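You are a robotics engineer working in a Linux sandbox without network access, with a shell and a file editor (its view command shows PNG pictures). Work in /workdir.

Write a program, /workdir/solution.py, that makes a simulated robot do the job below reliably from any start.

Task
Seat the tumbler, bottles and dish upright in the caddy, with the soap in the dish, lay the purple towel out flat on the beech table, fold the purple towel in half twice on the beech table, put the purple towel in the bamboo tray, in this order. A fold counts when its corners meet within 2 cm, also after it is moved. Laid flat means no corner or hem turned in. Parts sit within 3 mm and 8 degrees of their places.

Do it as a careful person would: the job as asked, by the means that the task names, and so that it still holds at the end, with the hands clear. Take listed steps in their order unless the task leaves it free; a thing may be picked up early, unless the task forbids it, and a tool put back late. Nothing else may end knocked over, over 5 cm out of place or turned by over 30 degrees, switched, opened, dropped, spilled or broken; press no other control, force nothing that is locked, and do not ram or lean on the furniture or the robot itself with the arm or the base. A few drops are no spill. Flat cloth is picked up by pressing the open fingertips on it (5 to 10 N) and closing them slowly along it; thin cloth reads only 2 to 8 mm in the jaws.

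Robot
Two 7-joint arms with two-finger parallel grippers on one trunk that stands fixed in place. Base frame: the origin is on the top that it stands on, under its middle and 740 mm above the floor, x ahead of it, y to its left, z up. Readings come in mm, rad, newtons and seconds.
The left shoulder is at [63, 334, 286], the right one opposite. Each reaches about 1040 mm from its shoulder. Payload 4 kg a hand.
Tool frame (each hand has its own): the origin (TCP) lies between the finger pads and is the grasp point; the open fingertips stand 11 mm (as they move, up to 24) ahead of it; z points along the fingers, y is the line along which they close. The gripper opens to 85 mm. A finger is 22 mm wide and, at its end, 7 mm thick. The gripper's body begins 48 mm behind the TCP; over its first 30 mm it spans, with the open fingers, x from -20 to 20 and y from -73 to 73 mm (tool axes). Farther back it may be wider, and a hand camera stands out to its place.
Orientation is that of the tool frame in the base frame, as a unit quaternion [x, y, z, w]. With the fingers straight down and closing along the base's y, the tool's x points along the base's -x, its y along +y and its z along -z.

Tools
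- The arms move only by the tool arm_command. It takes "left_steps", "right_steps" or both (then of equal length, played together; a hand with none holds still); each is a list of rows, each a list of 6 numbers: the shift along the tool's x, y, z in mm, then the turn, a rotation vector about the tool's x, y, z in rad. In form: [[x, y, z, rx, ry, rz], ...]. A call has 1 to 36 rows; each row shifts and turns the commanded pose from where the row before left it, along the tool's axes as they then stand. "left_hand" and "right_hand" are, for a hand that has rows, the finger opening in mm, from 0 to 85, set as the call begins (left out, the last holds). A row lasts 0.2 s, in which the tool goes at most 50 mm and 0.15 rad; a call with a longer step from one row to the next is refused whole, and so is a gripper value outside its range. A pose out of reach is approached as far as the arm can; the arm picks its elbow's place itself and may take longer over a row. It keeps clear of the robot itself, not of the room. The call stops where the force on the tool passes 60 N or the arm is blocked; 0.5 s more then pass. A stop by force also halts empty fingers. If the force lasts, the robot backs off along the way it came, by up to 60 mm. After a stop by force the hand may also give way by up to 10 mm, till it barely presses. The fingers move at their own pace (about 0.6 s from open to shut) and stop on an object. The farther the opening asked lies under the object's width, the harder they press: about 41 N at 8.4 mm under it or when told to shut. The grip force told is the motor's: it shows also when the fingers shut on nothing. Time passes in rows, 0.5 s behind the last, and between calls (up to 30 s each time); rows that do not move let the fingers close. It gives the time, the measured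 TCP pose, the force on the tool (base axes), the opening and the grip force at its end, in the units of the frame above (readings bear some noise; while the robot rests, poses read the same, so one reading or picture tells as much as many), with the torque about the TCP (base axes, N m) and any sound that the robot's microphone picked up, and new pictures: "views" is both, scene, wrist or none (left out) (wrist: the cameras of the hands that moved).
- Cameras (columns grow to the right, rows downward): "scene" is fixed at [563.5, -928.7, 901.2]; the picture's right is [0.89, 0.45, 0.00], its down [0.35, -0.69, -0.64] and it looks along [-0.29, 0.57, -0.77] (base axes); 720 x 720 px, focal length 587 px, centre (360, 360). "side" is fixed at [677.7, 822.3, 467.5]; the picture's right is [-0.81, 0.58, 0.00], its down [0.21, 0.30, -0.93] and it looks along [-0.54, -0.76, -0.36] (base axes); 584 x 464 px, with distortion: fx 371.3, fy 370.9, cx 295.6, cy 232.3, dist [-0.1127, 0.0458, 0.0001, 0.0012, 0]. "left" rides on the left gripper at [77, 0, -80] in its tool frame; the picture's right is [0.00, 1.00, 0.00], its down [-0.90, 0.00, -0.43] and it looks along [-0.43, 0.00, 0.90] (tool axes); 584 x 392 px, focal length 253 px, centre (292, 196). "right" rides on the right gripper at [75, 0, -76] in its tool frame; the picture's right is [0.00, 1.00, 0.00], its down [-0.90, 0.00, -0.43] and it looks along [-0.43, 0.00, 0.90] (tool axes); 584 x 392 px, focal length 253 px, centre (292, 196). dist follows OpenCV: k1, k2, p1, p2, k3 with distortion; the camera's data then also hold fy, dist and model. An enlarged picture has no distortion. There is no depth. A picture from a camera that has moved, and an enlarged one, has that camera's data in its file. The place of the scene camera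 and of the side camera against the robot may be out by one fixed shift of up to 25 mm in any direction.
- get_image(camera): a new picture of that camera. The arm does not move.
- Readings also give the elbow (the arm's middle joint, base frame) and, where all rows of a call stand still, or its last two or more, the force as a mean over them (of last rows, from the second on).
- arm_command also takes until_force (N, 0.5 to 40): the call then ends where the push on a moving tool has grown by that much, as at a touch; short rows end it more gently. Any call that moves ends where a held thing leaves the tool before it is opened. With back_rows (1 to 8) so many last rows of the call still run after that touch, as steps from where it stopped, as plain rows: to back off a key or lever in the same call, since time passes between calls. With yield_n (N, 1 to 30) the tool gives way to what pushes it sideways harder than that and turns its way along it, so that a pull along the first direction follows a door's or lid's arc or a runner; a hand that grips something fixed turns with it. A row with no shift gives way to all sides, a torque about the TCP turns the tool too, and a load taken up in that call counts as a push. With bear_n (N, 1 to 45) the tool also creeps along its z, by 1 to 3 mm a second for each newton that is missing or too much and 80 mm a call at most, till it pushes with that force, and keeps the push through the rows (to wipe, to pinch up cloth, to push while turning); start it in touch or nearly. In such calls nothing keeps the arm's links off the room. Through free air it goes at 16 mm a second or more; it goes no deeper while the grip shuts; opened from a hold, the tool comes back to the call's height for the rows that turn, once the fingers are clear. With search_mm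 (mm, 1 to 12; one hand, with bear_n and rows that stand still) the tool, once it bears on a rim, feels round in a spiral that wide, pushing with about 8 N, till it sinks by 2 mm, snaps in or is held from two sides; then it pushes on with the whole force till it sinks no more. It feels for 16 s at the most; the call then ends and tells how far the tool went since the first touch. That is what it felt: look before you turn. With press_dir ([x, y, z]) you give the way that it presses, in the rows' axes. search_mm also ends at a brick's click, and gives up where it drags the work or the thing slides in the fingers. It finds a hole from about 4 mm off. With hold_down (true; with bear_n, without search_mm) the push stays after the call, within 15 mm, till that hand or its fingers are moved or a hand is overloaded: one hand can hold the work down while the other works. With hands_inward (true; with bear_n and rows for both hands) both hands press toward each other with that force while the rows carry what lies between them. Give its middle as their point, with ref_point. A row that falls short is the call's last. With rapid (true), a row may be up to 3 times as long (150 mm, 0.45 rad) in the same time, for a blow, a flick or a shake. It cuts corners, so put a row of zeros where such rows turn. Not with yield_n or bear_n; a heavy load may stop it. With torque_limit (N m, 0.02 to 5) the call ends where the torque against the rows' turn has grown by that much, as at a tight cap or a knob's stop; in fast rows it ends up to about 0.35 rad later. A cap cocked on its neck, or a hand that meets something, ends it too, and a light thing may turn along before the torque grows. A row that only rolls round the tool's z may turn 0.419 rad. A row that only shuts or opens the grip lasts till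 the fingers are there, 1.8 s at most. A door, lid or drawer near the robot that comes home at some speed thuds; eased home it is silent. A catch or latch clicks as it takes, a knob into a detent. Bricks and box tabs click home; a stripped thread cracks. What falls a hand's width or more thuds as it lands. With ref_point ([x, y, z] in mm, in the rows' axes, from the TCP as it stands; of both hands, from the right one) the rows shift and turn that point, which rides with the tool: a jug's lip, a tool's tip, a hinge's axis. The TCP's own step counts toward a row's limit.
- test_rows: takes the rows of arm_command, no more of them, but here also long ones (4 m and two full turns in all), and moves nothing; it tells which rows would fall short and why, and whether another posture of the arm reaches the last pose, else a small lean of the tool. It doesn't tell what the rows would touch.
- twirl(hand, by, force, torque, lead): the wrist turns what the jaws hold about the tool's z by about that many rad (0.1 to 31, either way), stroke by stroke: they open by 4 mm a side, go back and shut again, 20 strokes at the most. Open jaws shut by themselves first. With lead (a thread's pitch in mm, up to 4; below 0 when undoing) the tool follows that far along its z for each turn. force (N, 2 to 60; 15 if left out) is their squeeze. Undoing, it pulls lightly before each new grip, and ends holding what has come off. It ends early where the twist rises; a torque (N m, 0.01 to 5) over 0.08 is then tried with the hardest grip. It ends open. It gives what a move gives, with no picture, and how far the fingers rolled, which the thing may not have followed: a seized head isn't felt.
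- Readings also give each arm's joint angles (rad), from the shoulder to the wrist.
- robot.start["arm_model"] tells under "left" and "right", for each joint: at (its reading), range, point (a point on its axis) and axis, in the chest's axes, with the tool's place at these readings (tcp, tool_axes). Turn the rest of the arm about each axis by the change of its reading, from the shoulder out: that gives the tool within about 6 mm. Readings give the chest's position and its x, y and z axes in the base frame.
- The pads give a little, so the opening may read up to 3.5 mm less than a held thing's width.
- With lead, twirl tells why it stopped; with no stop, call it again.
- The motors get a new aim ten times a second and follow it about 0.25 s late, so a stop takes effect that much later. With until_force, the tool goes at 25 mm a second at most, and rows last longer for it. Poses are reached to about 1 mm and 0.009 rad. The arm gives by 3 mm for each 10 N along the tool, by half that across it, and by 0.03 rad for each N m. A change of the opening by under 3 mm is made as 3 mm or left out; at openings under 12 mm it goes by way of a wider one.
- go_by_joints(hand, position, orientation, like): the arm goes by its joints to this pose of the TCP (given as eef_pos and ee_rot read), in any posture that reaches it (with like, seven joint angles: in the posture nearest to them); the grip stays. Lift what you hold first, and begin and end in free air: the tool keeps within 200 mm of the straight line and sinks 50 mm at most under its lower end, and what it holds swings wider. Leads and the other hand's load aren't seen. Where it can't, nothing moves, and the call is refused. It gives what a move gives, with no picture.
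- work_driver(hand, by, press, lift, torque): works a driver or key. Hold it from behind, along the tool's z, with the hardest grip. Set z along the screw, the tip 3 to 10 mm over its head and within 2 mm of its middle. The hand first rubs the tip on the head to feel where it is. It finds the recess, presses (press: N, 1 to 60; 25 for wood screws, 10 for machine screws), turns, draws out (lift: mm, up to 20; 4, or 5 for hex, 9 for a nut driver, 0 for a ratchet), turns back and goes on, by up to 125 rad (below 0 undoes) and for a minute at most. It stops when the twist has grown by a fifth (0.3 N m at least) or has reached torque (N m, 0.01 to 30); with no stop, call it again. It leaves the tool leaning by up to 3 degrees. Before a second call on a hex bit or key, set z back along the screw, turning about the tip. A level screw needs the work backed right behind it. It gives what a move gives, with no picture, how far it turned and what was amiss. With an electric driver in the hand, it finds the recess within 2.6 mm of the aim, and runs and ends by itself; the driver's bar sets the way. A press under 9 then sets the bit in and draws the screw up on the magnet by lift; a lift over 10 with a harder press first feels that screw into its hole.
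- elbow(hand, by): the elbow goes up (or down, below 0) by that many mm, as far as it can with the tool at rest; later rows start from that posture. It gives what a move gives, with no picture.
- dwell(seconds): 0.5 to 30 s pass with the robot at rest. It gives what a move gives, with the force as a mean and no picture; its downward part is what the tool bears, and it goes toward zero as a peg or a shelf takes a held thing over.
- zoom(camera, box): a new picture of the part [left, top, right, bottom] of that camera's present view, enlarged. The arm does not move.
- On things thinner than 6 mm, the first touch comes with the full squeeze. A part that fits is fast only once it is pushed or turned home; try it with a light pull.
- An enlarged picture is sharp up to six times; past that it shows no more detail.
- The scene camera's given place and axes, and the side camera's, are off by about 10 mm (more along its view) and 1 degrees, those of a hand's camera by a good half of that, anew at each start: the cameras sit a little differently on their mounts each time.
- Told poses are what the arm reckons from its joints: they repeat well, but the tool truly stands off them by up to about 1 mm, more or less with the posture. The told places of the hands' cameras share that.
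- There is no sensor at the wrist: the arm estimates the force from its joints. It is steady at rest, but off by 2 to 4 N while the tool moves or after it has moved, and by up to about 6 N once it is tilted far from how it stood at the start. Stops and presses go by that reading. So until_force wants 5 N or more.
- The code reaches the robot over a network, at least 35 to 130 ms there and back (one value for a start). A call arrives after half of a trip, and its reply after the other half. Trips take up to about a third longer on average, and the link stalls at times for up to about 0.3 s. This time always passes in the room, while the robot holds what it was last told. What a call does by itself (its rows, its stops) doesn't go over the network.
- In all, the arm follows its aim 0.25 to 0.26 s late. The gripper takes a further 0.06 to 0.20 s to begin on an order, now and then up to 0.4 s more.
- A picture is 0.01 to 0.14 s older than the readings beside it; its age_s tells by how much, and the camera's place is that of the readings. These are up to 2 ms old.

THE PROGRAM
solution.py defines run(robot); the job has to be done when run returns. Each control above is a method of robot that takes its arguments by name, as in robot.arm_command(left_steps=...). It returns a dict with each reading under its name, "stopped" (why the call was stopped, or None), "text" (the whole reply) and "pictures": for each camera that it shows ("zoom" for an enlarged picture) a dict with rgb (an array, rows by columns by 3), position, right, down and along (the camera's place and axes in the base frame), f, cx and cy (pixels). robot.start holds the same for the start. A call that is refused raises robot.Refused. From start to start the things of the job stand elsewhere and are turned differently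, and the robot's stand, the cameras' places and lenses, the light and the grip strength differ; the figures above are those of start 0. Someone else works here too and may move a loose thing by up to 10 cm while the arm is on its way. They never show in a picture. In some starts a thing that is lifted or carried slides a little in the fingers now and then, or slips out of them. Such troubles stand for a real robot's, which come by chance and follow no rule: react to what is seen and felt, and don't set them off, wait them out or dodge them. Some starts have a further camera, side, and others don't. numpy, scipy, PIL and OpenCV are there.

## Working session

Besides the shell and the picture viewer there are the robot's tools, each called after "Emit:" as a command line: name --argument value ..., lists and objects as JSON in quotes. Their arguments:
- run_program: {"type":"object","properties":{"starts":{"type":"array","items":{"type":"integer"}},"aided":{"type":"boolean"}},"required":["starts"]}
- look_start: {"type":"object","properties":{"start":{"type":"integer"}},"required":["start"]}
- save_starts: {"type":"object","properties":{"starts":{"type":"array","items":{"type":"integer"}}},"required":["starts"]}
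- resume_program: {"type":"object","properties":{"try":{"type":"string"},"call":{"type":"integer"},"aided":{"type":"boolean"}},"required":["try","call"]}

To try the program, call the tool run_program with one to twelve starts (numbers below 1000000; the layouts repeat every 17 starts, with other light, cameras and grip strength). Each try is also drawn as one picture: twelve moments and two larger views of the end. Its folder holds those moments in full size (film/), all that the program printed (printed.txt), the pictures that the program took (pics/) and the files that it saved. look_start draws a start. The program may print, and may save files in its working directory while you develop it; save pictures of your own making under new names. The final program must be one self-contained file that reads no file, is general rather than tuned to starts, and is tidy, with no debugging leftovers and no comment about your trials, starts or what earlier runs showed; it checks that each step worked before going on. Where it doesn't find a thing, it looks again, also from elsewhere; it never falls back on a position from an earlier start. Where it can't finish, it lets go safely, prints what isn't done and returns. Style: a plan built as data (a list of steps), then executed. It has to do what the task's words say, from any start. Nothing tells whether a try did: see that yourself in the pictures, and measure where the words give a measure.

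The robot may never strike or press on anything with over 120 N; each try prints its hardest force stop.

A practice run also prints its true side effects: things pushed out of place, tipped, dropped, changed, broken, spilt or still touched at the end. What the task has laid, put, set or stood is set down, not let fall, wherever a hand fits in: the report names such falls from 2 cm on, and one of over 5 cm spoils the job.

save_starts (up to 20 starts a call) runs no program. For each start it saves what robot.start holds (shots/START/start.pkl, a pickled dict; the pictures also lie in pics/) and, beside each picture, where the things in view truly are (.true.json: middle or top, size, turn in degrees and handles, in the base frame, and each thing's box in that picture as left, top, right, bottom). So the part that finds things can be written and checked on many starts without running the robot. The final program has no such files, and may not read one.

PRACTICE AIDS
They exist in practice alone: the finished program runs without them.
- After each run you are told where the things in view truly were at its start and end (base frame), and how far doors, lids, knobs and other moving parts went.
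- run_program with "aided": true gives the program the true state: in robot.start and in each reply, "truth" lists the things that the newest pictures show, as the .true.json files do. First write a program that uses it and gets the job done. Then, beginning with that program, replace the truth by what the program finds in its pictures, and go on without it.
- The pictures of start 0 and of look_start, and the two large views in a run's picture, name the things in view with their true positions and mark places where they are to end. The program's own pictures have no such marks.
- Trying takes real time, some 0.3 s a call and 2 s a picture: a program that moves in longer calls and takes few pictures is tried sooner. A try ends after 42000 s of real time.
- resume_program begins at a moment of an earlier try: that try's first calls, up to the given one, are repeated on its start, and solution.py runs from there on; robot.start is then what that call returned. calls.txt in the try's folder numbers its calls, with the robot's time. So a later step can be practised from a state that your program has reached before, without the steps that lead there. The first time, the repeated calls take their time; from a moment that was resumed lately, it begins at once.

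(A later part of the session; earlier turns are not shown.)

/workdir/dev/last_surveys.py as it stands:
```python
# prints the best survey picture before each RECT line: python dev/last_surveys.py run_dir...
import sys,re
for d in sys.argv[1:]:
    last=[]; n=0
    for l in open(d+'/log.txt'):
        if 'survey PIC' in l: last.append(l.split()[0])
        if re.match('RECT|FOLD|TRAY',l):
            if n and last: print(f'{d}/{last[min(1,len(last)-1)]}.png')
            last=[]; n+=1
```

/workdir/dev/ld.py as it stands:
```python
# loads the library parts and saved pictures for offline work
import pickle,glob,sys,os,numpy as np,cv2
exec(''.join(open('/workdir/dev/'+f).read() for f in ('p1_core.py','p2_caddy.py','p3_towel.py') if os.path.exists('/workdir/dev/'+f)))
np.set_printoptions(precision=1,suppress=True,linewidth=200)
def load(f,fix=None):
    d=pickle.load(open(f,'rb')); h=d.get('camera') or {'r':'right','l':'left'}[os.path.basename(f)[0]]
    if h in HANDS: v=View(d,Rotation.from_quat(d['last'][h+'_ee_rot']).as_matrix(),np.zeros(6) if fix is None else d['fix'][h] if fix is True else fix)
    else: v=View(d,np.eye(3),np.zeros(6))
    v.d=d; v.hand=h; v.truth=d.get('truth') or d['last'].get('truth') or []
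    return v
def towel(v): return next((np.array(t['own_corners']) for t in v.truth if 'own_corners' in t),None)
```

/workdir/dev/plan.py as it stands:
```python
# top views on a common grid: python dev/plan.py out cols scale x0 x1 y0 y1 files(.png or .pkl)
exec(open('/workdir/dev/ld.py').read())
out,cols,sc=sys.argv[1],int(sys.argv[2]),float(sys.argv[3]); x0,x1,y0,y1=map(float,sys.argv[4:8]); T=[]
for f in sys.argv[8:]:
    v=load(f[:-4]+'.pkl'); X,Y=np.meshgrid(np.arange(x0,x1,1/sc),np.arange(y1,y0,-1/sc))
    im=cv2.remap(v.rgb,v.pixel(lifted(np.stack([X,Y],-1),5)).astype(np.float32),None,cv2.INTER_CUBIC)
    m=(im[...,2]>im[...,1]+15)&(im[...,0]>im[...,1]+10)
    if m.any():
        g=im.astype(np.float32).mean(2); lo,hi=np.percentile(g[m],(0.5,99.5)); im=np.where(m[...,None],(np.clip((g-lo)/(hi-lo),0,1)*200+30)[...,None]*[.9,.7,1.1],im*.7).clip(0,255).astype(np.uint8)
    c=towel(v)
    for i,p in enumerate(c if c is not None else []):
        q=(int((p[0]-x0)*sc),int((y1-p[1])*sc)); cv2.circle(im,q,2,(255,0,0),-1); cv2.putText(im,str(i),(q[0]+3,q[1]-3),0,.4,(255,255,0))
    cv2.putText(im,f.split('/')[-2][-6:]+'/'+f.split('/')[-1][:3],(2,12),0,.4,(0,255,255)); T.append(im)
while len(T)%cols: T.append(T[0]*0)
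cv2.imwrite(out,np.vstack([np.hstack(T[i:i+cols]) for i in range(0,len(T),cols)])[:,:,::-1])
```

Emit:
run_program --starts '[0,1,2,3,4,5]' --aided true

```text
start 0: the program ran to its end; ended at 240 s after 95 calls; force stops 0; side effects: none; picture: runs/012_start0/film.png
truly, at the start (base frame, mm): bamboo caddy middle [273.0, -367.0, 22.0], turned -72.0 degrees; teal tumbler middle [206.0, -563.0, 50.0], turned -65.0 degrees; travel bottle middle [280.0, -485.0, 47.0], turned 92.0 degrees; travel bottle middle [292.0, -544.0, 47.0], turned 147.0 degrees; travel bottle middle [409.0, -617.0, 15.0], turned -173.0 degrees; china soap dish middle [474.0, -509.0, 15.0], turned 9.0 degrees; pink guest soap middle [357.0, -483.0, 20.0], turned 92.0 degrees; purple towel middle [302.0, -131.0, 22.0], its own corners [[408.0, -120.0, 3.0], [247.0, -200.0, 3.0], [180.0, -143.0, 14.0], [431.0, -62.0, 5.0]], 25% lying open; beech table top [180.0, -105.0, 0.0], turned 90.0 degrees; towel tray top [390.0, 270.0, 6.0], turned 80.0 degrees
truly, at the end (base frame, mm): bamboo caddy middle [273.0, -367.0, 22.0], turned -72.0 degrees; teal tumbler middle [206.0, -563.0, 50.0], turned -65.0 degrees; travel bottle middle [280.0, -485.0, 47.0], turned 92.0 degrees; travel bottle middle [292.0, -544.0, 47.0], turned 147.0 degrees; travel bottle middle [409.0, -617.0, 15.0], turned -173.0 degrees; china soap dish middle [474.0, -509.0, 15.0], turned 9.0 degrees; pink guest soap middle [357.0, -483.0, 20.0], turned 92.0 degrees; purple towel middle [391.0, 294.0, 21.0], its own corners [[483.0, 192.0, 19.0], [504.0, 219.0, 9.0], [497.0, 209.0, 24.0], [503.0, 222.0, 16.0]], 26% lying open; beech table top [180.0, -105.0, 0.0], turned 90.0 degrees; towel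 tray top [390.0, 270.0, 6.0], turned 80.0 degrees; grey parts board middle [331.0, -464.0, 3.0], turned 92.0 degrees; bamboo tray middle [390.0, 270.0, 18.0], turned 80.0 degrees
open
tip 473 4.8
tip 527 2.8
lay 3.29 0
drag
flat at 162.2
fold1 {'10': 43, '20': 307, '21': 298, '30': 292, '31': 286, '32': 26}
fold2 {'10': 47, '20': 33, '21': 66, '30': 26, '31': 50, '32': 16}
tray {'10': 34, '20': 22, '21': 12, '30': 36, '31': 3, '32': 14}

start 1: the program ran to its end; ended at 307 s after 121 calls; force stops 0; side effects: none; picture: runs/012_start1/film.png
truly, at the start (base frame, mm): bamboo caddy middle [273.0, -390.0, 22.0], turned -100.0 degrees; teal tumbler middle [225.0, -599.0, 47.0], turned 7.0 degrees; travel bottle middle [302.0, -490.0, 47.0], turned 90.0 degrees; travel bottle middle [388.0, -548.0, 47.0], turned 101.0 degrees; travel bottle middle [498.0, -631.0, 15.0], turned -6.0 degrees; china soap dish middle [471.0, -516.0, 15.0], turned 90.0 degrees; pink guest soap middle [379.0, -491.0, 20.0], turned 90.0 degrees; purple towel middle [302.0, -131.0, 22.0], its own corners [[408.0, -120.0, 3.0], [247.0, -200.0, 3.0], [180.0, -142.0, 14.0], [431.0, -62.0, 5.0]], 25% lying open; beech table top [180.0, -105.0, 0.0], turned 90.0 degrees; towel tray top [395.0, 253.0, 6.0], turned 91.0 degrees; grey parts board middle [354.0, -470.0, 3.0], turned 90.0 degrees
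truly, at the end (base frame, mm): bamboo caddy middle [273.0, -390.0, 22.0], turned -100.0 degrees; teal tumbler middle [225.0, -599.0, 47.0], turned 7.0 degrees; travel bottle middle [302.0, -490.0, 47.0], turned 90.0 degrees; travel bottle middle [388.0, -548.0, 47.0], turned 101.0 degrees; travel bottle middle [498.0, -631.0, 15.0], turned -6.0 degrees; china soap dish middle [471.0, -516.0, 15.0], turned 90.0 degrees; pink guest soap middle [379.0, -491.0, 20.0], turned 90.0 degrees; purple towel middle [412.0, -82.0, 27.0], its own corners [[341.0, -98.0, 26.0], [432.0, -156.0, 3.0], [456.0, -63.0, 3.0], [464.0, -171.0, 3.0]], 18% lying open; beech table top [180.0, -105.0, 0.0], turned 90.0 degrees; towel tray top [395.0, 253.0, 6.0], turned 91.0 degrees; bamboo tray middle [395.0, 253.0, 18.0], turned 91.0 degrees
open
tip 488 2.9
tip 561 4.0
lay -1.14 90
lay 2.3 180
lay 1.3 180
lay 3.31 0
open
trouble the right hand fell short of [ 440. -240.  295.]
not flat

start 2: the program ran to its end; ended at 344 s after 168 calls; force stops 0; side effects: none; picture: runs/012_start2/film.png
truly, at the start (base frame, mm): bamboo caddy middle [384.0, -378.0, 22.0], turned 85.0 degrees; teal tumbler middle [220.0, -476.0, 50.0], turned 62.0 degrees; travel bottle middle [325.0, -457.0, 47.0], turned 85.0 degrees; travel bottle middle [421.0, -540.0, 47.0], turned -1.0 degrees; travel bottle middle [367.0, -536.0, 47.0], turned -9.0 degrees; china soap dish middle [525.0, -496.0, 15.0], turned 113.0 degrees; pink guest soap middle [402.0, -464.0, 20.0], turned 85.0 degrees; purple towel middle [302.0, -131.0, 22.0], its own corners [[408.0, -120.0, 3.0], [247.0, -200.0, 3.0], [180.0, -143.0, 14.0], [431.0, -62.0, 5.0]], 25% lying open; beech table top [180.0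, -105.0, 0.0], turned 90.0 degrees; towel tray top [380.0, 256.0, 6.0], turned 88.0 degrees; grey parts board middle [378.0, -442.0, 3.0], turned 85.0 degrees; bamboo tray middle [380.0, 256.0, 18.0], turned 88.0 degrees
truly, at the end (base frame, mm): bamboo caddy middle [384.0, -378.0, 22.0], turned 85.0 degrees; teal tumbler middle [220.0, -476.0, 50.0], turned 62.0 degrees; travel bottle middle [325.0, -457.0, 47.0], turned 85.0 degrees; travel bottle middle [421.0, -540.0, 47.0], turned -1.0 degrees; travel bottle middle [367.0, -536.0, 47.0], turned -9.0 degrees; china soap dish middle [525.0, -496.0, 15.0], turned 113.0 degrees; pink guest soap middle [402.0, -464.0, 20.0], turned 85.0 degrees; purple towel middle [316.0, -39.0, 4.0], its own corners [[544.0, 128.0, 5.0], [65.0, 79.0, 3.0], [103.0, -207.0, 4.0], [565.0, -169.0, 5.0]], 95% lying open; beech table top [180.0, -105.0, 0.0], turned 90.0 degrees; towel tray top [380.0, 256.0, 6.0], turned 88.0 degrees; bamboo tray middle [380.0, 256.0, 18.0], turned 88.0 degrees
open
tip 480 2.6
tip 553 2.6
open
tip 450 2.6
tip 556 2.6
trouble no corner lies next to the held one
open
tip 449 2.6
tip 557 2.3
not flat

start 3: the program ran to its end; ended at 352 s after 162 calls; force stops 0; side effects: none; picture: runs/012_start3/film.png
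truly, at the start (base frame, mm): bamboo caddy middle [319.0, -377.0, 22.0], turned 66.0 degrees; teal tumbler middle [243.0, -520.0, 50.0], turned 90.0 degrees; travel bottle middle [244.0, -629.0, 15.0], turned 175.0 degrees; travel bottle middle [322.0, -598.0, 41.0], turned 22.0 degrees; travel bottle middle [313.0, -526.0, 47.0], turned -18.0 degrees; china soap dish middle [413.0, -574.0, 15.0], turned 148.0 degrees; pink guest soap middle [529.0, -596.0, 16.0], turned -77.0 degrees; purple towel middle [302.0, -131.0, 22.0], its own corners [[408.0, -120.0, 3.0], [247.0, -200.0, 3.0], [180.0, -143.0, 14.0], [431.0, -62.0, 5.0]], 25% lying open; beech table top [180.0, -105.0, 0.0], turned 90.0 degrees; towel tray top [399.0, 254.0, 6.0], turned 91.0 degrees; boot dryer key middle [-136.0, -840.0, 190.0], slid to -0.0 (shut 0.0, open 4.0); grey parts board middle [368.0, -474.0, 3.0], turned 90.0 degrees; bamboo tray middle [399.0, 254.0, 18.0], turned 91.0 degrees
truly, at the end (base frame, mm): bamboo caddy middle [319.0, -377.0, 22.0], turned 66.0 degrees; teal tumbler middle [243.0, -520.0, 50.0], turned 90.0 degrees; travel bottle middle [244.0, -629.0, 15.0], turned 175.0 degrees; travel bottle middle [322.0, -598.0, 41.0], turned 22.0 degrees; travel bottle middle [313.0, -526.0, 47.0], turned -18.0 degrees; china soap dish middle [413.0, -574.0, 15.0], turned 148.0 degrees; pink guest soap middle [529.0, -596.0, 16.0], turned -77.0 degrees; purple towel middle [413.0, -68.0, 26.0], its own corners [[314.0, -22.0, 3.0], [341.0, -77.0, 3.0], [461.0, -126.0, 3.0], [349.0, -39.0, 8.0]], 19% lying open; beech table top [180.0, -105.0, 0.0], turned 90.0 degrees; towel tray top [399.0, 254.0, 6.0], turned 91.0 degrees; bamboo tray middle [399.0, 254.0, 18.0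], turned 91.0 degrees
truly, parts that move: boot dryer key slides from 0 (shut) to 4 (open) mm: -0 at the start, -0 to -0 on the way, -0 at the end
open
tip 495 4.0
tip 542 2.0
lay 1.29 180
lay 3.3 0
drag
lay 3.31 180
lay 3.3 0
open
trouble the hanging tip was not caught
not flat

start 4: the program ran to its end; ended at 273 s after 121 calls; force stops 0; side effects: none; picture: runs/012_start4/film.png
truly, at the start (base frame, mm): bamboo caddy middle [351.0, -465.0, 22.0], turned 88.0 degrees; teal tumbler middle [221.0, -568.0, 50.0], turned 88.0 degrees; travel bottle middle [398.0, -678.0, 41.0], turned -75.0 degrees; travel bottle middle [373.0, -626.0, 47.0], turned 178.0 degrees; travel bottle middle [349.0, -544.0, 47.0], turned 53.0 degrees; china soap dish middle [510.0, -590.0, 14.0], turned 12.0 degrees; pink guest soap middle [87.0, -694.0, 14.0], turned -4.0 degrees; purple towel middle [302.0, -231.0, 22.0], its own corners [[408.0, -220.0, 3.0], [247.0, -300.0, 3.0], [180.0, -243.0, 14.0], [431.0, -162.0, 5.0]], 25% lying open; beech table top [180.0, -205.0, 0.0], turned 90.0 degrees; towel tray top [400.0, 165.0, 6.0], turned 92.0 degrees; bamboo tray middle [400.0, 165.0, 18.0], turned 92.0 degrees; grey parts board middle [348.0, -529.0, 3.0], turned 88.0 degrees; boot dryer key middle [-136.0, -940.0, 190.0], slid to -0.0 (shut 0.0, open 4.0)
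truly, at the end (base frame, mm): bamboo caddy middle [351.0, -465.0, 22.0], turned 88.0 degrees; teal tumbler middle [221.0, -568.0, 50.0], turned 88.0 degrees; travel bottle middle [398.0, -678.0, 41.0], turned -75.0 degrees; travel bottle middle [373.0, -626.0, 47.0], turned 178.0 degrees; travel bottle middle [349.0, -544.0, 47.0], turned 53.0 degrees; china soap dish middle [510.0, -590.0, 14.0], turned 12.0 degrees; pink guest soap middle [87.0, -694.0, 14.0], turned -4.0 degrees; purple towel middle [321.0, -101.0, 4.0], its own corners [[72.0, 44.0, 3.0], [491.0, 37.0, 3.0], [532.0, -251.0, 3.0], [86.0, -250.0, 3.0]], 92% lying open; beech table top [180.0, -205.0, 0.0], turned 90.0 degrees; towel tray top [400.0, 165.0, 6.0], turned 92.0 degrees; bamboo tray middle [400.0, 165.0, 18.0], turned 92.0 degrees
truly, parts that move: boot dryer key slides from 0 (shut) to 4 (open) mm: -0 at the start, -0 to -0 on the way, -0 at the end
open
tip 478 3.0
tip 472 3.0
tip 365 3.0
tip 548 4.4
lay 3.29 0
drag
lay -0.79 0
drag
not flat

start 5: the program ran to its end; ended at 299 s after 142 calls; force stops 0; side effects: none; picture: runs/012_start5/film.png
truly, at the start (base frame, mm): bamboo caddy middle [277.0, -403.0, 22.0], turned 101.0 degrees; teal tumbler middle [189.0, -601.0, 48.0], turned -87.0 degrees; travel bottle middle [277.0, -512.0, 47.0], turned 110.0 degrees; travel bottle middle [311.0, -570.0, 47.0], turned 101.0 degrees; travel bottle middle [498.0, -469.0, 47.0], turned -6.0 degrees; china soap dish middle [471.0, -573.0, 14.0], turned -66.0 degrees; pink guest soap middle [374.0, -494.0, 20.0], turned 101.0 degrees; purple towel middle [302.0, -131.0, 22.0], its own corners [[408.0, -120.0, 3.0], [247.0, -200.0, 3.0], [180.0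, -143.0, 14.0], [431.0, -62.0, 5.0]], 25% lying open; beech table top [180.0, -105.0, 0.0], turned 90.0 degrees; towel tray top [402.0, 273.0, 6.0], turned 94.0 degrees; grey parts board middle [345.0, -480.0, 3.0], turned 101.0 degrees; bamboo tray middle [402.0, 273.0, 18.0], turned 94.0 degrees
truly, at the end (base frame, mm): bamboo caddy middle [277.0, -403.0, 22.0], turned 101.0 degrees; teal tumbler middle [189.0, -601.0, 48.0], turned -87.0 degrees; travel bottle middle [277.0, -512.0, 47.0], turned 110.0 degrees; travel bottle middle [311.0, -570.0, 47.0], turned 101.0 degrees; travel bottle middle [498.0, -469.0, 47.0], turned -6.0 degrees; china soap dish middle [471.0, -573.0, 14.0], turned -66.0 degrees; pink guest soap middle [374.0, -494.0, 20.0], turned 101.0 degrees; purple towel middle [408.0, 294.0, 19.0], its own corners [[523.0, 223.0, 15.0], [527.0, 238.0, 23.0], [539.0, 268.0, 9.0], [529.0, 225.0, 9.0]], 27% lying open; beech table top [180.0, -105.0, 0.0], turned 90.0 degrees; towel tray top [402.0, 273.0, 6.0], turned 94.0 degrees; grey parts board middle [345.0, -480.0, 3.0], turned 101.0 degrees; bamboo tray middle [402.0, 273.0, 18.0], turned 94.0 degrees
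open
tip 484 2.7
tip 549 5.3
trouble no corner lies next to the held one
open
tip 444 3.2
tip 539 4.4
flat at 222.6
fold1 {'10': 6, '20': 304, '21': 298, '30': 294, '31': 288, '32': 10}
fold2 {'10': 17, '20': 30, '21': 14, '30': 9, '31': 7, '32': 21}
tray {'10': 15, '20': 47, '21': 32, '30': 6, '31': 13, '32': 44}
```

```bash
cd /workdir; python dev/plan.py /tmp/a.png 6 0.43 20 610 -300 150 $(python dev/last_surveys.py runs/012_start{1,2,3,4}); python dev/plan.py /tmp/b.png 6 0.43 20 610 -260 400 $(python dev/last_surveys.py runs/012_start{0,5}); for s in 0 5; do grep -h "^RECT\|^FOLD\|^TRAY\|drape_pinch" runs/012_start$s/log.txt | sed 's/array//g; s/np.float64//g' | awk '!/pinch/{print} /pinch/{sub(/\(\[\[.*/,""); if ($0 !~ /w[5-8][0-9]\.[0-9]F/) print}' | tail -8 | cut -c1-260; done
```

```text
RECT (([377. , -63.1]), ([1., 0.]), ([455.9, 294.2])) 126385 [([153.0, 80.0], 95), ([153.0, -206.0], 90), ([609.0, -213.0], 63), ([602.0, 85.0], 78)] ([[143, 91, 7], [569, 92, 3], [577, -202, 3], [143, -202, 3]], 0.93)
RECT (([314.6, -61.9]), ([ 1., -0.]), ([485.8, 289.4])) 136200 [([86.0, 83.0], 96), ([67.0, -198.0], 89), ([543.0, -214.0], 97), ([562.0, 70.0], 93)] ([[75, 95, 8], [566, 83, 3], [547, -212, 3], [55, -193, 3]], 1.0)
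068_drape_pinch t174 L[318, 66, 28]w3.9F10 R[312, -191, 28]w9.2F9 
FOLD1 (([402.9, -61.3]), ([ 1., -0.]), ([234.6, 299.9])) ([[480, 96, 3], [523, 88, 3], [508, -210, 8], [485, -196, 3]], 0.5) {'10': 43, '20': 307, '21': 298, '30': 292, '31': 286, '32': 26}
079_drape_pinch t200 L[502, -66, 33]w10.3F7 R[306, -59, 30]w8.5F10 
FOLD2 (([405.5, -20.7]), ([1., 0.]), ([240.7, 146.4])) ([[496, -58, 4], [517, -15, 3], [521, -81, 12], [522, -65, 6]], 0.25) {'10': 47, '20': 33, '21': 66, '30': 26, '31': 50, '32': 16}
089_drape_pinch t224 L[500, 33, 34]w13.1F11 R[310, 29, 33]w11.3F12 
TRAY (([386.4, 288.7]), ([ 1. , -0.2]), ([245.7, 153.2])) [390. 270.] ([[483, 192, 19], [504, 219, 9], [497, 209, 24], [503, 222, 16]], 0.26) {'10': 34, '20': 22, '21': 12, '30': 36, '31': 3, '32': 14}
100_drape_pinch t196 L[301, -70, 27]w11.2F10 
RECT (([319.5, -49.4]), ([1. , 0.1]), ([487.2, 295.5])) 139234 [([67.0, 70.0], 97), ([103.0, -214.0], 92), ([567.0, -174.0], 92), ([547.0, 121.0], 90)] ([[101, -213, 7], [570, -173, 3], [547, 124, 5], [64, 71, 3]], 0.97)
115_drape_pinch t234 L[309, 80, 29]w5.6F15 R[331, -180, 28]w6.0F12 
FOLD1 (([397.2, -50.2]), ([1., 0.]), ([250.4, 299. ])) ([[525, -195, 3], [526, -189, 9], [508, 109, 10], [507, 99, 3]], 0.51) {'10': 6, '20': 304, '21': 298, '30': 294, '31': 288, '32': 10}
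126_drape_pinch t260 L[503, -46, 31]w11.6F12 R[294, -56, 29]w10.4F12 
FOLD2 (([396. ,   8.3]), ([ 1., -0.]), ([250.4, 162.7])) ([[511, -74, 5], [519, -59, 19], [519, -45, 3], [516, -66, 3]], 0.27) {'10': 17, '20': 30, '21': 14, '30': 9, '31': 7, '32': 21}
136_drape_pinch t286 L[490, 55, 34]w17.2F11 R[302, 68, 34]w10.9F10 
TRAY (([400.8, 293.2]), ([1. , 0.1]), ([258.7, 150.1])) [402. 273.] ([[523, 223, 15], [527, 238, 23], [539, 268, 9], [529, 225, 9]], 0.27) {'10': 15, '20': 47, '21': 32, '30': 6, '31': 13, '32': 44}
```

View /tmp/a.png

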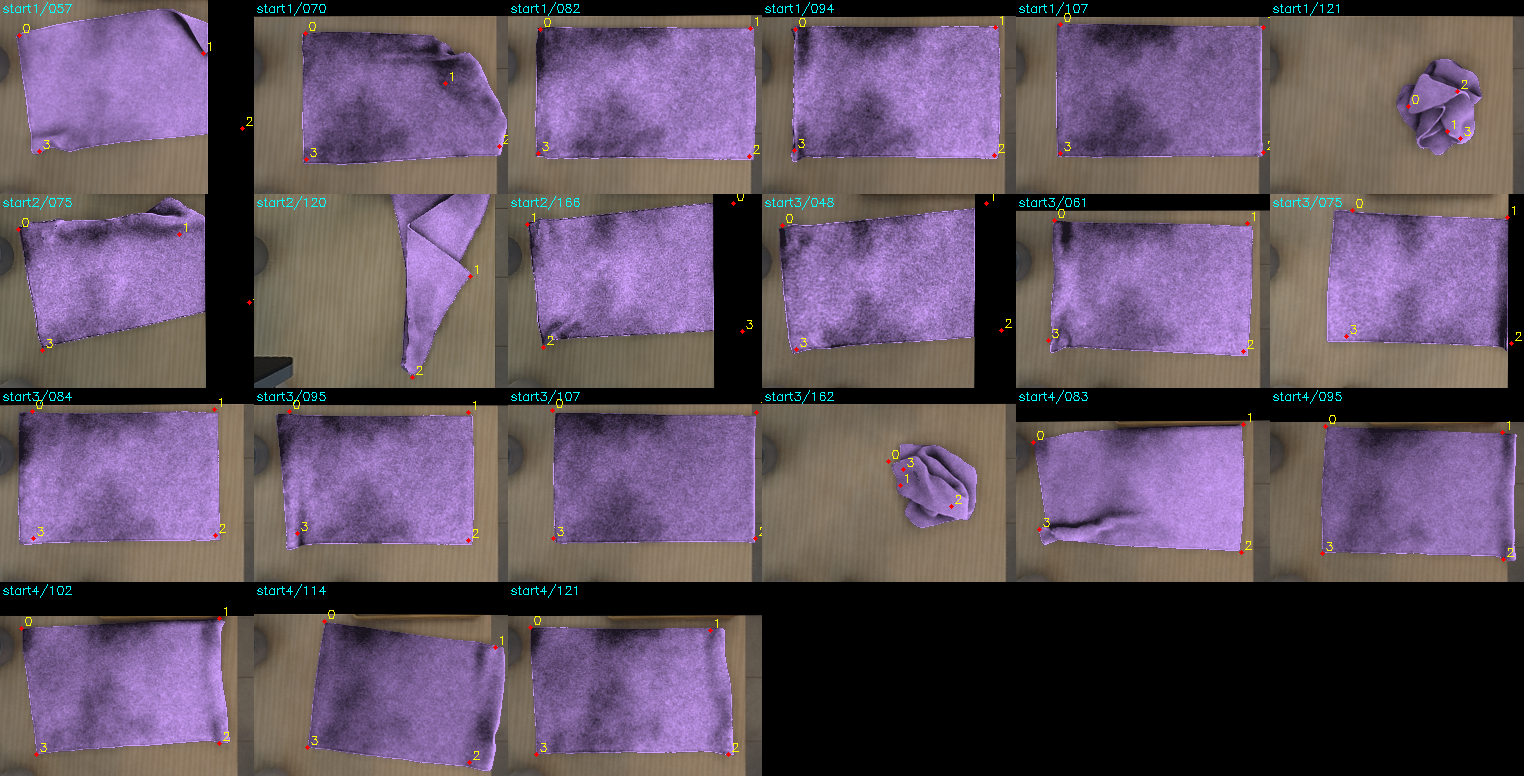

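View /tmp/b.png

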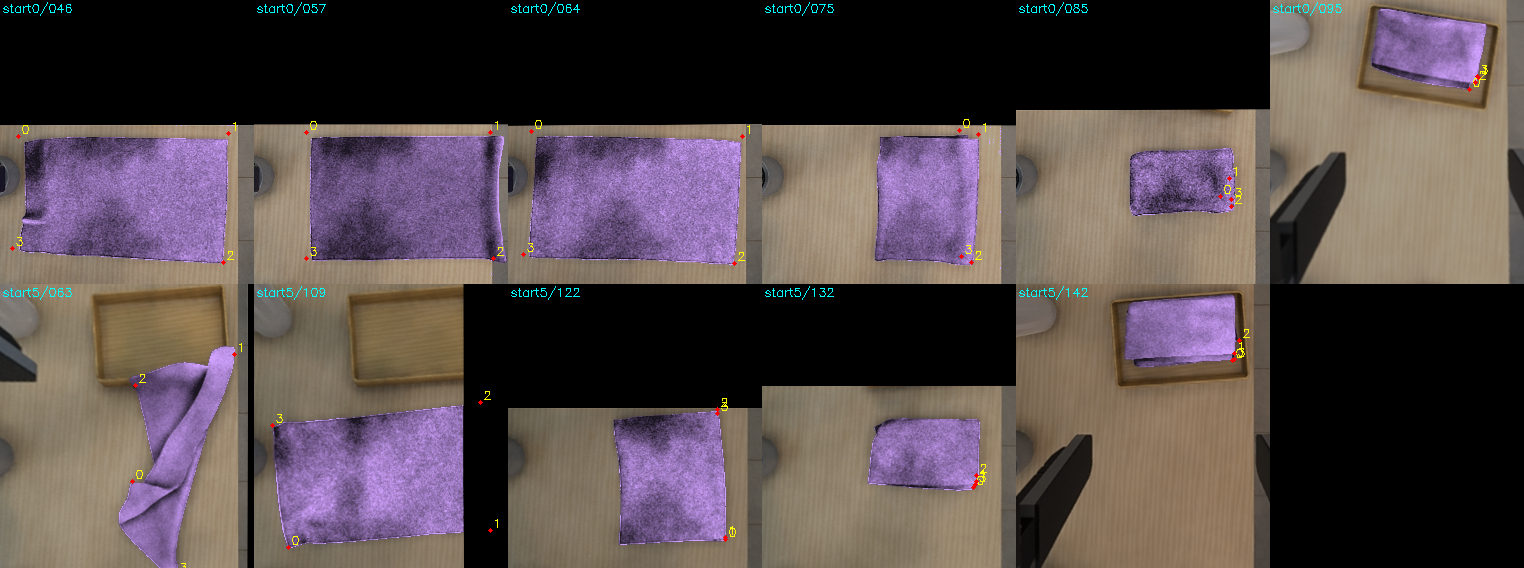

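```bash
cd /workdir
for s in 5 0; do awk '/^RECT/{n=NR} {a[NR]=$0} END{for(i=n+1;i<=NR;i++) print a[i]}' runs/012_start$s/log.txt | grep "drape\|release" | grep -v PIC | sed 's/F[0-9]*//g; s/, /,/g' | cut -c1-175; echo; done
```

```text
112_folds_drape t226 L[400,252,330]w70.4 R[399,-429,331]w84.8 ([[101,-213,7],[570,-173,3],[547,124,5],[64,71,3]],0.97)  
113_drape_pinch t230 L[306,83,26]w60.4 R[332,-180,26]w60.0 ([[101,-213,7],[570,-173,3],[547,124,5],[64,71,3]],0.97)  
114_drape_pinch t231 L[306,82,23]w60.4 R[332,-180,22]w60.4 ([[101,-213,7],[570,-173,3],[547,124,5],[64,71,3]],0.97)  
115_drape_pinch t234 L[309,80,29]w5.6 R[331,-180,28]w6.0 ([[105,-207,6],[552,-172,3],[520,124,5],[98,85,3]],0.89)  
116_folds_drape t238 L[579,72,276]w4.8 R[582,-189,279]w4.8 ([[586,-199,25],[606,-196,27],[599,101,37],[580,92,37]],0.08)  
118_folds_drape t242 L[290,72,39]w4.8 R[296,-185,37]w4.1 ([[525,-195,3],[526,-189,9],[508,109,10],[507,99,3]],0.49)  
119_drape_release t244 L[265,72,39]w70.0 R[272,-185,37]w70.4 ([[525,-195,3],[526,-189,9],[508,109,10],[507,99,3]],0.51)  
120_release_rise t246 L[263,132,260]w70.0 R[272,-245,260]w70.4 ([[525,-195,3],[526,-189,9],[508,109,10],[507,99,3]],0.51)  
123_folds_drape t253 L[401,252,330]w70.0 R[399,-428,329]w85.2 ([[525,-195,3],[526,-189,9],[508,109,10],[507,99,3]],0.51)  
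124_drape_pinch t256 L[502,-44,29]w70.0 R[292,-56,30]w70.4 ([[525,-195,3],[526,-189,9],[508,109,10],[507,99,3]],0.51)  
125_drape_pinch t257 L[502,-44,25]w70.0 R[292,-57,25]w70.4 ([[525,-195,3],[526,-189,9],[508,109,10],[507,99,3]],0.51)  
126_drape_pinch t260 L[503,-46,31]w11.6 R[294,-56,29]w10.4 ([[526,-171,3],[527,-161,9],[519,79,9],[516,72,3]],0.42)  
127_folds_drape t264 L[500,-121,171]w9.5 R[293,-123,174]w10.0 ([[507,-118,15],[513,-130,36],[522,-104,28],[515,-109,17]],0.1)  
128_folds_drape t267 L[501,63,43]w9.5 R[294,62,42]w9.2 ([[511,-74,5],[519,-59,19],[519,-45,3],[516,-66,3]],0.24)  
129_drape_release t268 L[501,87,42]w80.4 R[294,87,42]w80.4 ([[511,-74,5],[519,-59,19],[519,-45,3],[516,-66,3]],0.27)  
130_release_rise t271 L[501,148,259]w80.4 R[294,28,260]w80.4 ([[511,-74,5],[519,-59,19],[519,-45,3],[516,-66,3]],0.27)  
133_folds_drape t278 L[401,252,329]w80.4 R[398,-428,329]w85.2 ([[511,-74,5],[519,-59,19],[519,-45,3],[516,-66,3]],0.27)  
134_drape_pinch t282 L[490,59,41]w60.4 R[302,69,41]w60.4 ([[511,-74,5],[518,-59,19],[518,-45,3],[516,-66,3]],0.27)  
135_drape_pinch t283 L[489,59,35]w60.4 R[302,66,37]w60.4 ([[511,-74,5],[519,-59,19],[518,-45,3],[516,-66,3]],0.27)  
136_drape_pinch t286 L[490,55,34]w17.2 R[302,68,34]w10.9 ([[511,-63,7],[518,-44,22],[518,-38,3],[516,-58,3]],0.23)  
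137_folds_drape t289 L[502,181,184]w16.8 R[316,165,183]w9.5 ([[532,167,52],[538,153,75],[543,199,64],[535,174,46]],0.1)  
138_folds_drape t291 L[491,338,60]w16.3 R[302,322,61]w9.5 ([[523,224,15],[527,240,23],[539,270,9],[530,227,9]],0.23)  
139_drape_release t293 L[491,338,60]w70.4 R[303,322,60]w70.4 ([[523,223,15],[527,238,23],[539,268,9],[529,225,9]],0.27)  
140_release_rise t295 L[492,398,260]w70.4 R[302,262,260]w70.4 ([[523,223,15],[527,238,23],[539,268,9],[529,225,9]],0.27)  

065_folds_drape t165 L[400,269,330]w0.0 R[400,-413,330]w84.9 ([[75,95,8],[566,83,3],[547,-212,3],[55,-193,3]],1.0)  
066_drape_pinch t170 L[316,67,26]w60.5 R[310,-191,25]w60.0 ([[75,95,8],[566,83,3],[547,-212,3],[55,-193,3]],1.0)  
067_drape_pinch t171 L[317,67,24]w60.5 R[311,-191,23]w60.0 ([[75,95,8],[566,83,3],[547,-212,3],[55,-193,3]],1.0)  
068_drape_pinch t174 L[318,66,28]w3.9 R[312,-191,28]w9.2 ([[94,98,7],[546,81,3],[524,-217,3],[81,-196,3]],0.92)  
069_folds_drape t178 L[580,68,278]w3.9 R[580,-187,277]w8.7 ([[577,96,25],[584,84,22],[588,-212,40],[583,-198,22]],0.07)  
071_folds_drape t182 L[300,67,37]w3.9 R[300,-187,36]w8.7 ([[480,96,3],[523,88,3],[508,-210,8],[485,-196,3]],0.48)  
072_drape_release t183 L[276,67,36]w70.4 R[276,-186,36]w70.8 ([[480,96,3],[523,88,3],[508,-210,8],[485,-196,3]],0.5)  
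073_release_rise t185 L[275,127,260]w70.4 R[275,-247,260]w70.8 ([[480,96,3],[523,88,3],[508,-210,8],[485,-196,3]],0.5)  
076_folds_drape t192 L[400,269,330]w70.4 R[400,-411,330]w85.1 ([[480,96,3],[523,88,3],[508,-210,8],[485,-196,3]],0.5)  
077_drape_pinch t196 L[501,-64,32]w60.5 R[305,-59,31]w60.5 ([[480,96,3],[524,88,3],[508,-210,8],[485,-196,3]],0.5)  
078_drape_pinch t197 L[502,-64,30]w60.5 R[305,-59,26]w60.7 ([[480,96,3],[524,88,3],[508,-210,8],[485,-196,3]],0.5)  
079_drape_pinch t200 L[502,-66,33]w10.3 R[306,-59,30]w8.5 ([[484,78,3],[527,67,3],[515,-182,7],[490,-174,3]],0.42)  
080_folds_drape t203 L[498,-138,178]w10.3 R[306,-139,180]w8.1 ([[492,-127,3],[512,-99,30],[517,-174,46],[500,-137,37]],0.14)  
081_folds_drape t206 L[500,35,46]w10.3 R[307,38,44]w8.1 ([[501,-53,7],[520,-9,2],[520,-74,12],[521,-58,4]],0.22)  
082_drape_release t208 L[498,60,40]w69.9 R[306,60,40]w69.9 ([[495,-58,6],[517,-15,3],[522,-80,14],[523,-65,6]],0.25)  
083_release_rise t210 L[498,120,260]w69.9 R[306,-1,260]w69.9 ([[496,-58,4],[517,-15,3],[521,-81,12],[522,-65,6]],0.25)  
086_folds_drape t217 L[400,269,331]w69.9 R[399,-410,331]w84.9 ([[496,-58,4],[517,-15,3],[521,-81,12],[522,-65,6]],0.25)  
087_drape_pinch t220 L[498,39,41]w69.9 R[309,33,39]w69.9 ([[495,-59,3],[518,-16,3],[521,-82,13],[522,-67,6]],0.25)  
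088_drape_pinch t222 L[499,38,34]w69.9 R[309,31,31]w69.9 ([[495,-59,3],[518,-16,3],[521,-83,15],[522,-67,6]],0.25)  
089_drape_pinch t224 L[500,33,34]w13.1 R[310,29,33]w11.3 ([[499,-51,10],[516,-4,2],[523,-61,18],[525,-51,7]],0.2)  
090_folds_drape t228 L[464,157,182]w12.4 R[280,188,182]w9.7 ([[468,134,34],[489,189,50],[479,129,69],[481,145,72]],0.1)  
091_folds_drape t231 L[493,313,61]w12.0 R[306,339,60]w9.7 ([[484,192,18],[504,220,9],[498,212,23],[503,226,16]],0.23)  
092_drape_release t233 L[494,313,61]w80.0 R[307,340,60]w80.0 ([[483,192,20],[504,219,9],[497,209,24],[503,222,16]],0.26)  
093_release_rise t235 L[494,372,259]w80.0 R[306,278,260]w80.0 ([[483,192,19],[504,219,9],[497,209,24],[503,222,16]],0.26)  
```

```bash
cd /workdir; ls; ls dev runs; wc -l dev/*.py
```

```text
dev
pics
runs
shots
solution.py
start0
dev:
base0.py
base1.py
crop.py
dbg.py
fake.py
last_surveys.py
ld.py
mont.py
old_p1.py
old_p3.py
p1_core.py
p3_towel.py
plan.py
x10.py
x11.py
x12.py
x8.py
x9.py

runs:
002_start0
003_start0
004_start0
004_start1
004_start10
004_start11
004_start2
004_start3
004_start4
004_start5
004_start6
004_start7
004_start8
004_start9
005_start0
005_start1
005_start2
005_start3
005_start5
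005_start6
006_start0
006_start1
006_start2
006_start3
006_start5
006_start6
007_start0
007_start1
007_start2
007_start3
007_start5
007_start6
008_start0
008_start1
008_start2
008_start3
008_start4
008_start5
009_start0
009_start1
009_start2
009_start3
009_start4
009_start5
010_start0
010_start1
010_start2
010_start3
010_start4
010_start5
011_start0
011_start1
011_start2
011_start3
011_start4
011_start5
012_start0
012_start1
012_start2
012_start3
012_start4
012_start5
    62 dev/base0.py
   113 dev/base1.py
    20 dev/crop.py
    34 dev/dbg.py
    59 dev/fake.py
     9 dev/last_surveys.py
    11 dev/ld.py
    14 dev/mont.py
   265 dev/old_p1.py
   351 dev/old_p3.py
   401 dev/p1_core.py
   475 dev/p3_towel.py
    15 dev/plan.py
    74 dev/x10.py
    70 dev/x11.py
    74 dev/x12.py
    86 dev/x8.py
    86 dev/x9.py
  2219 total
```

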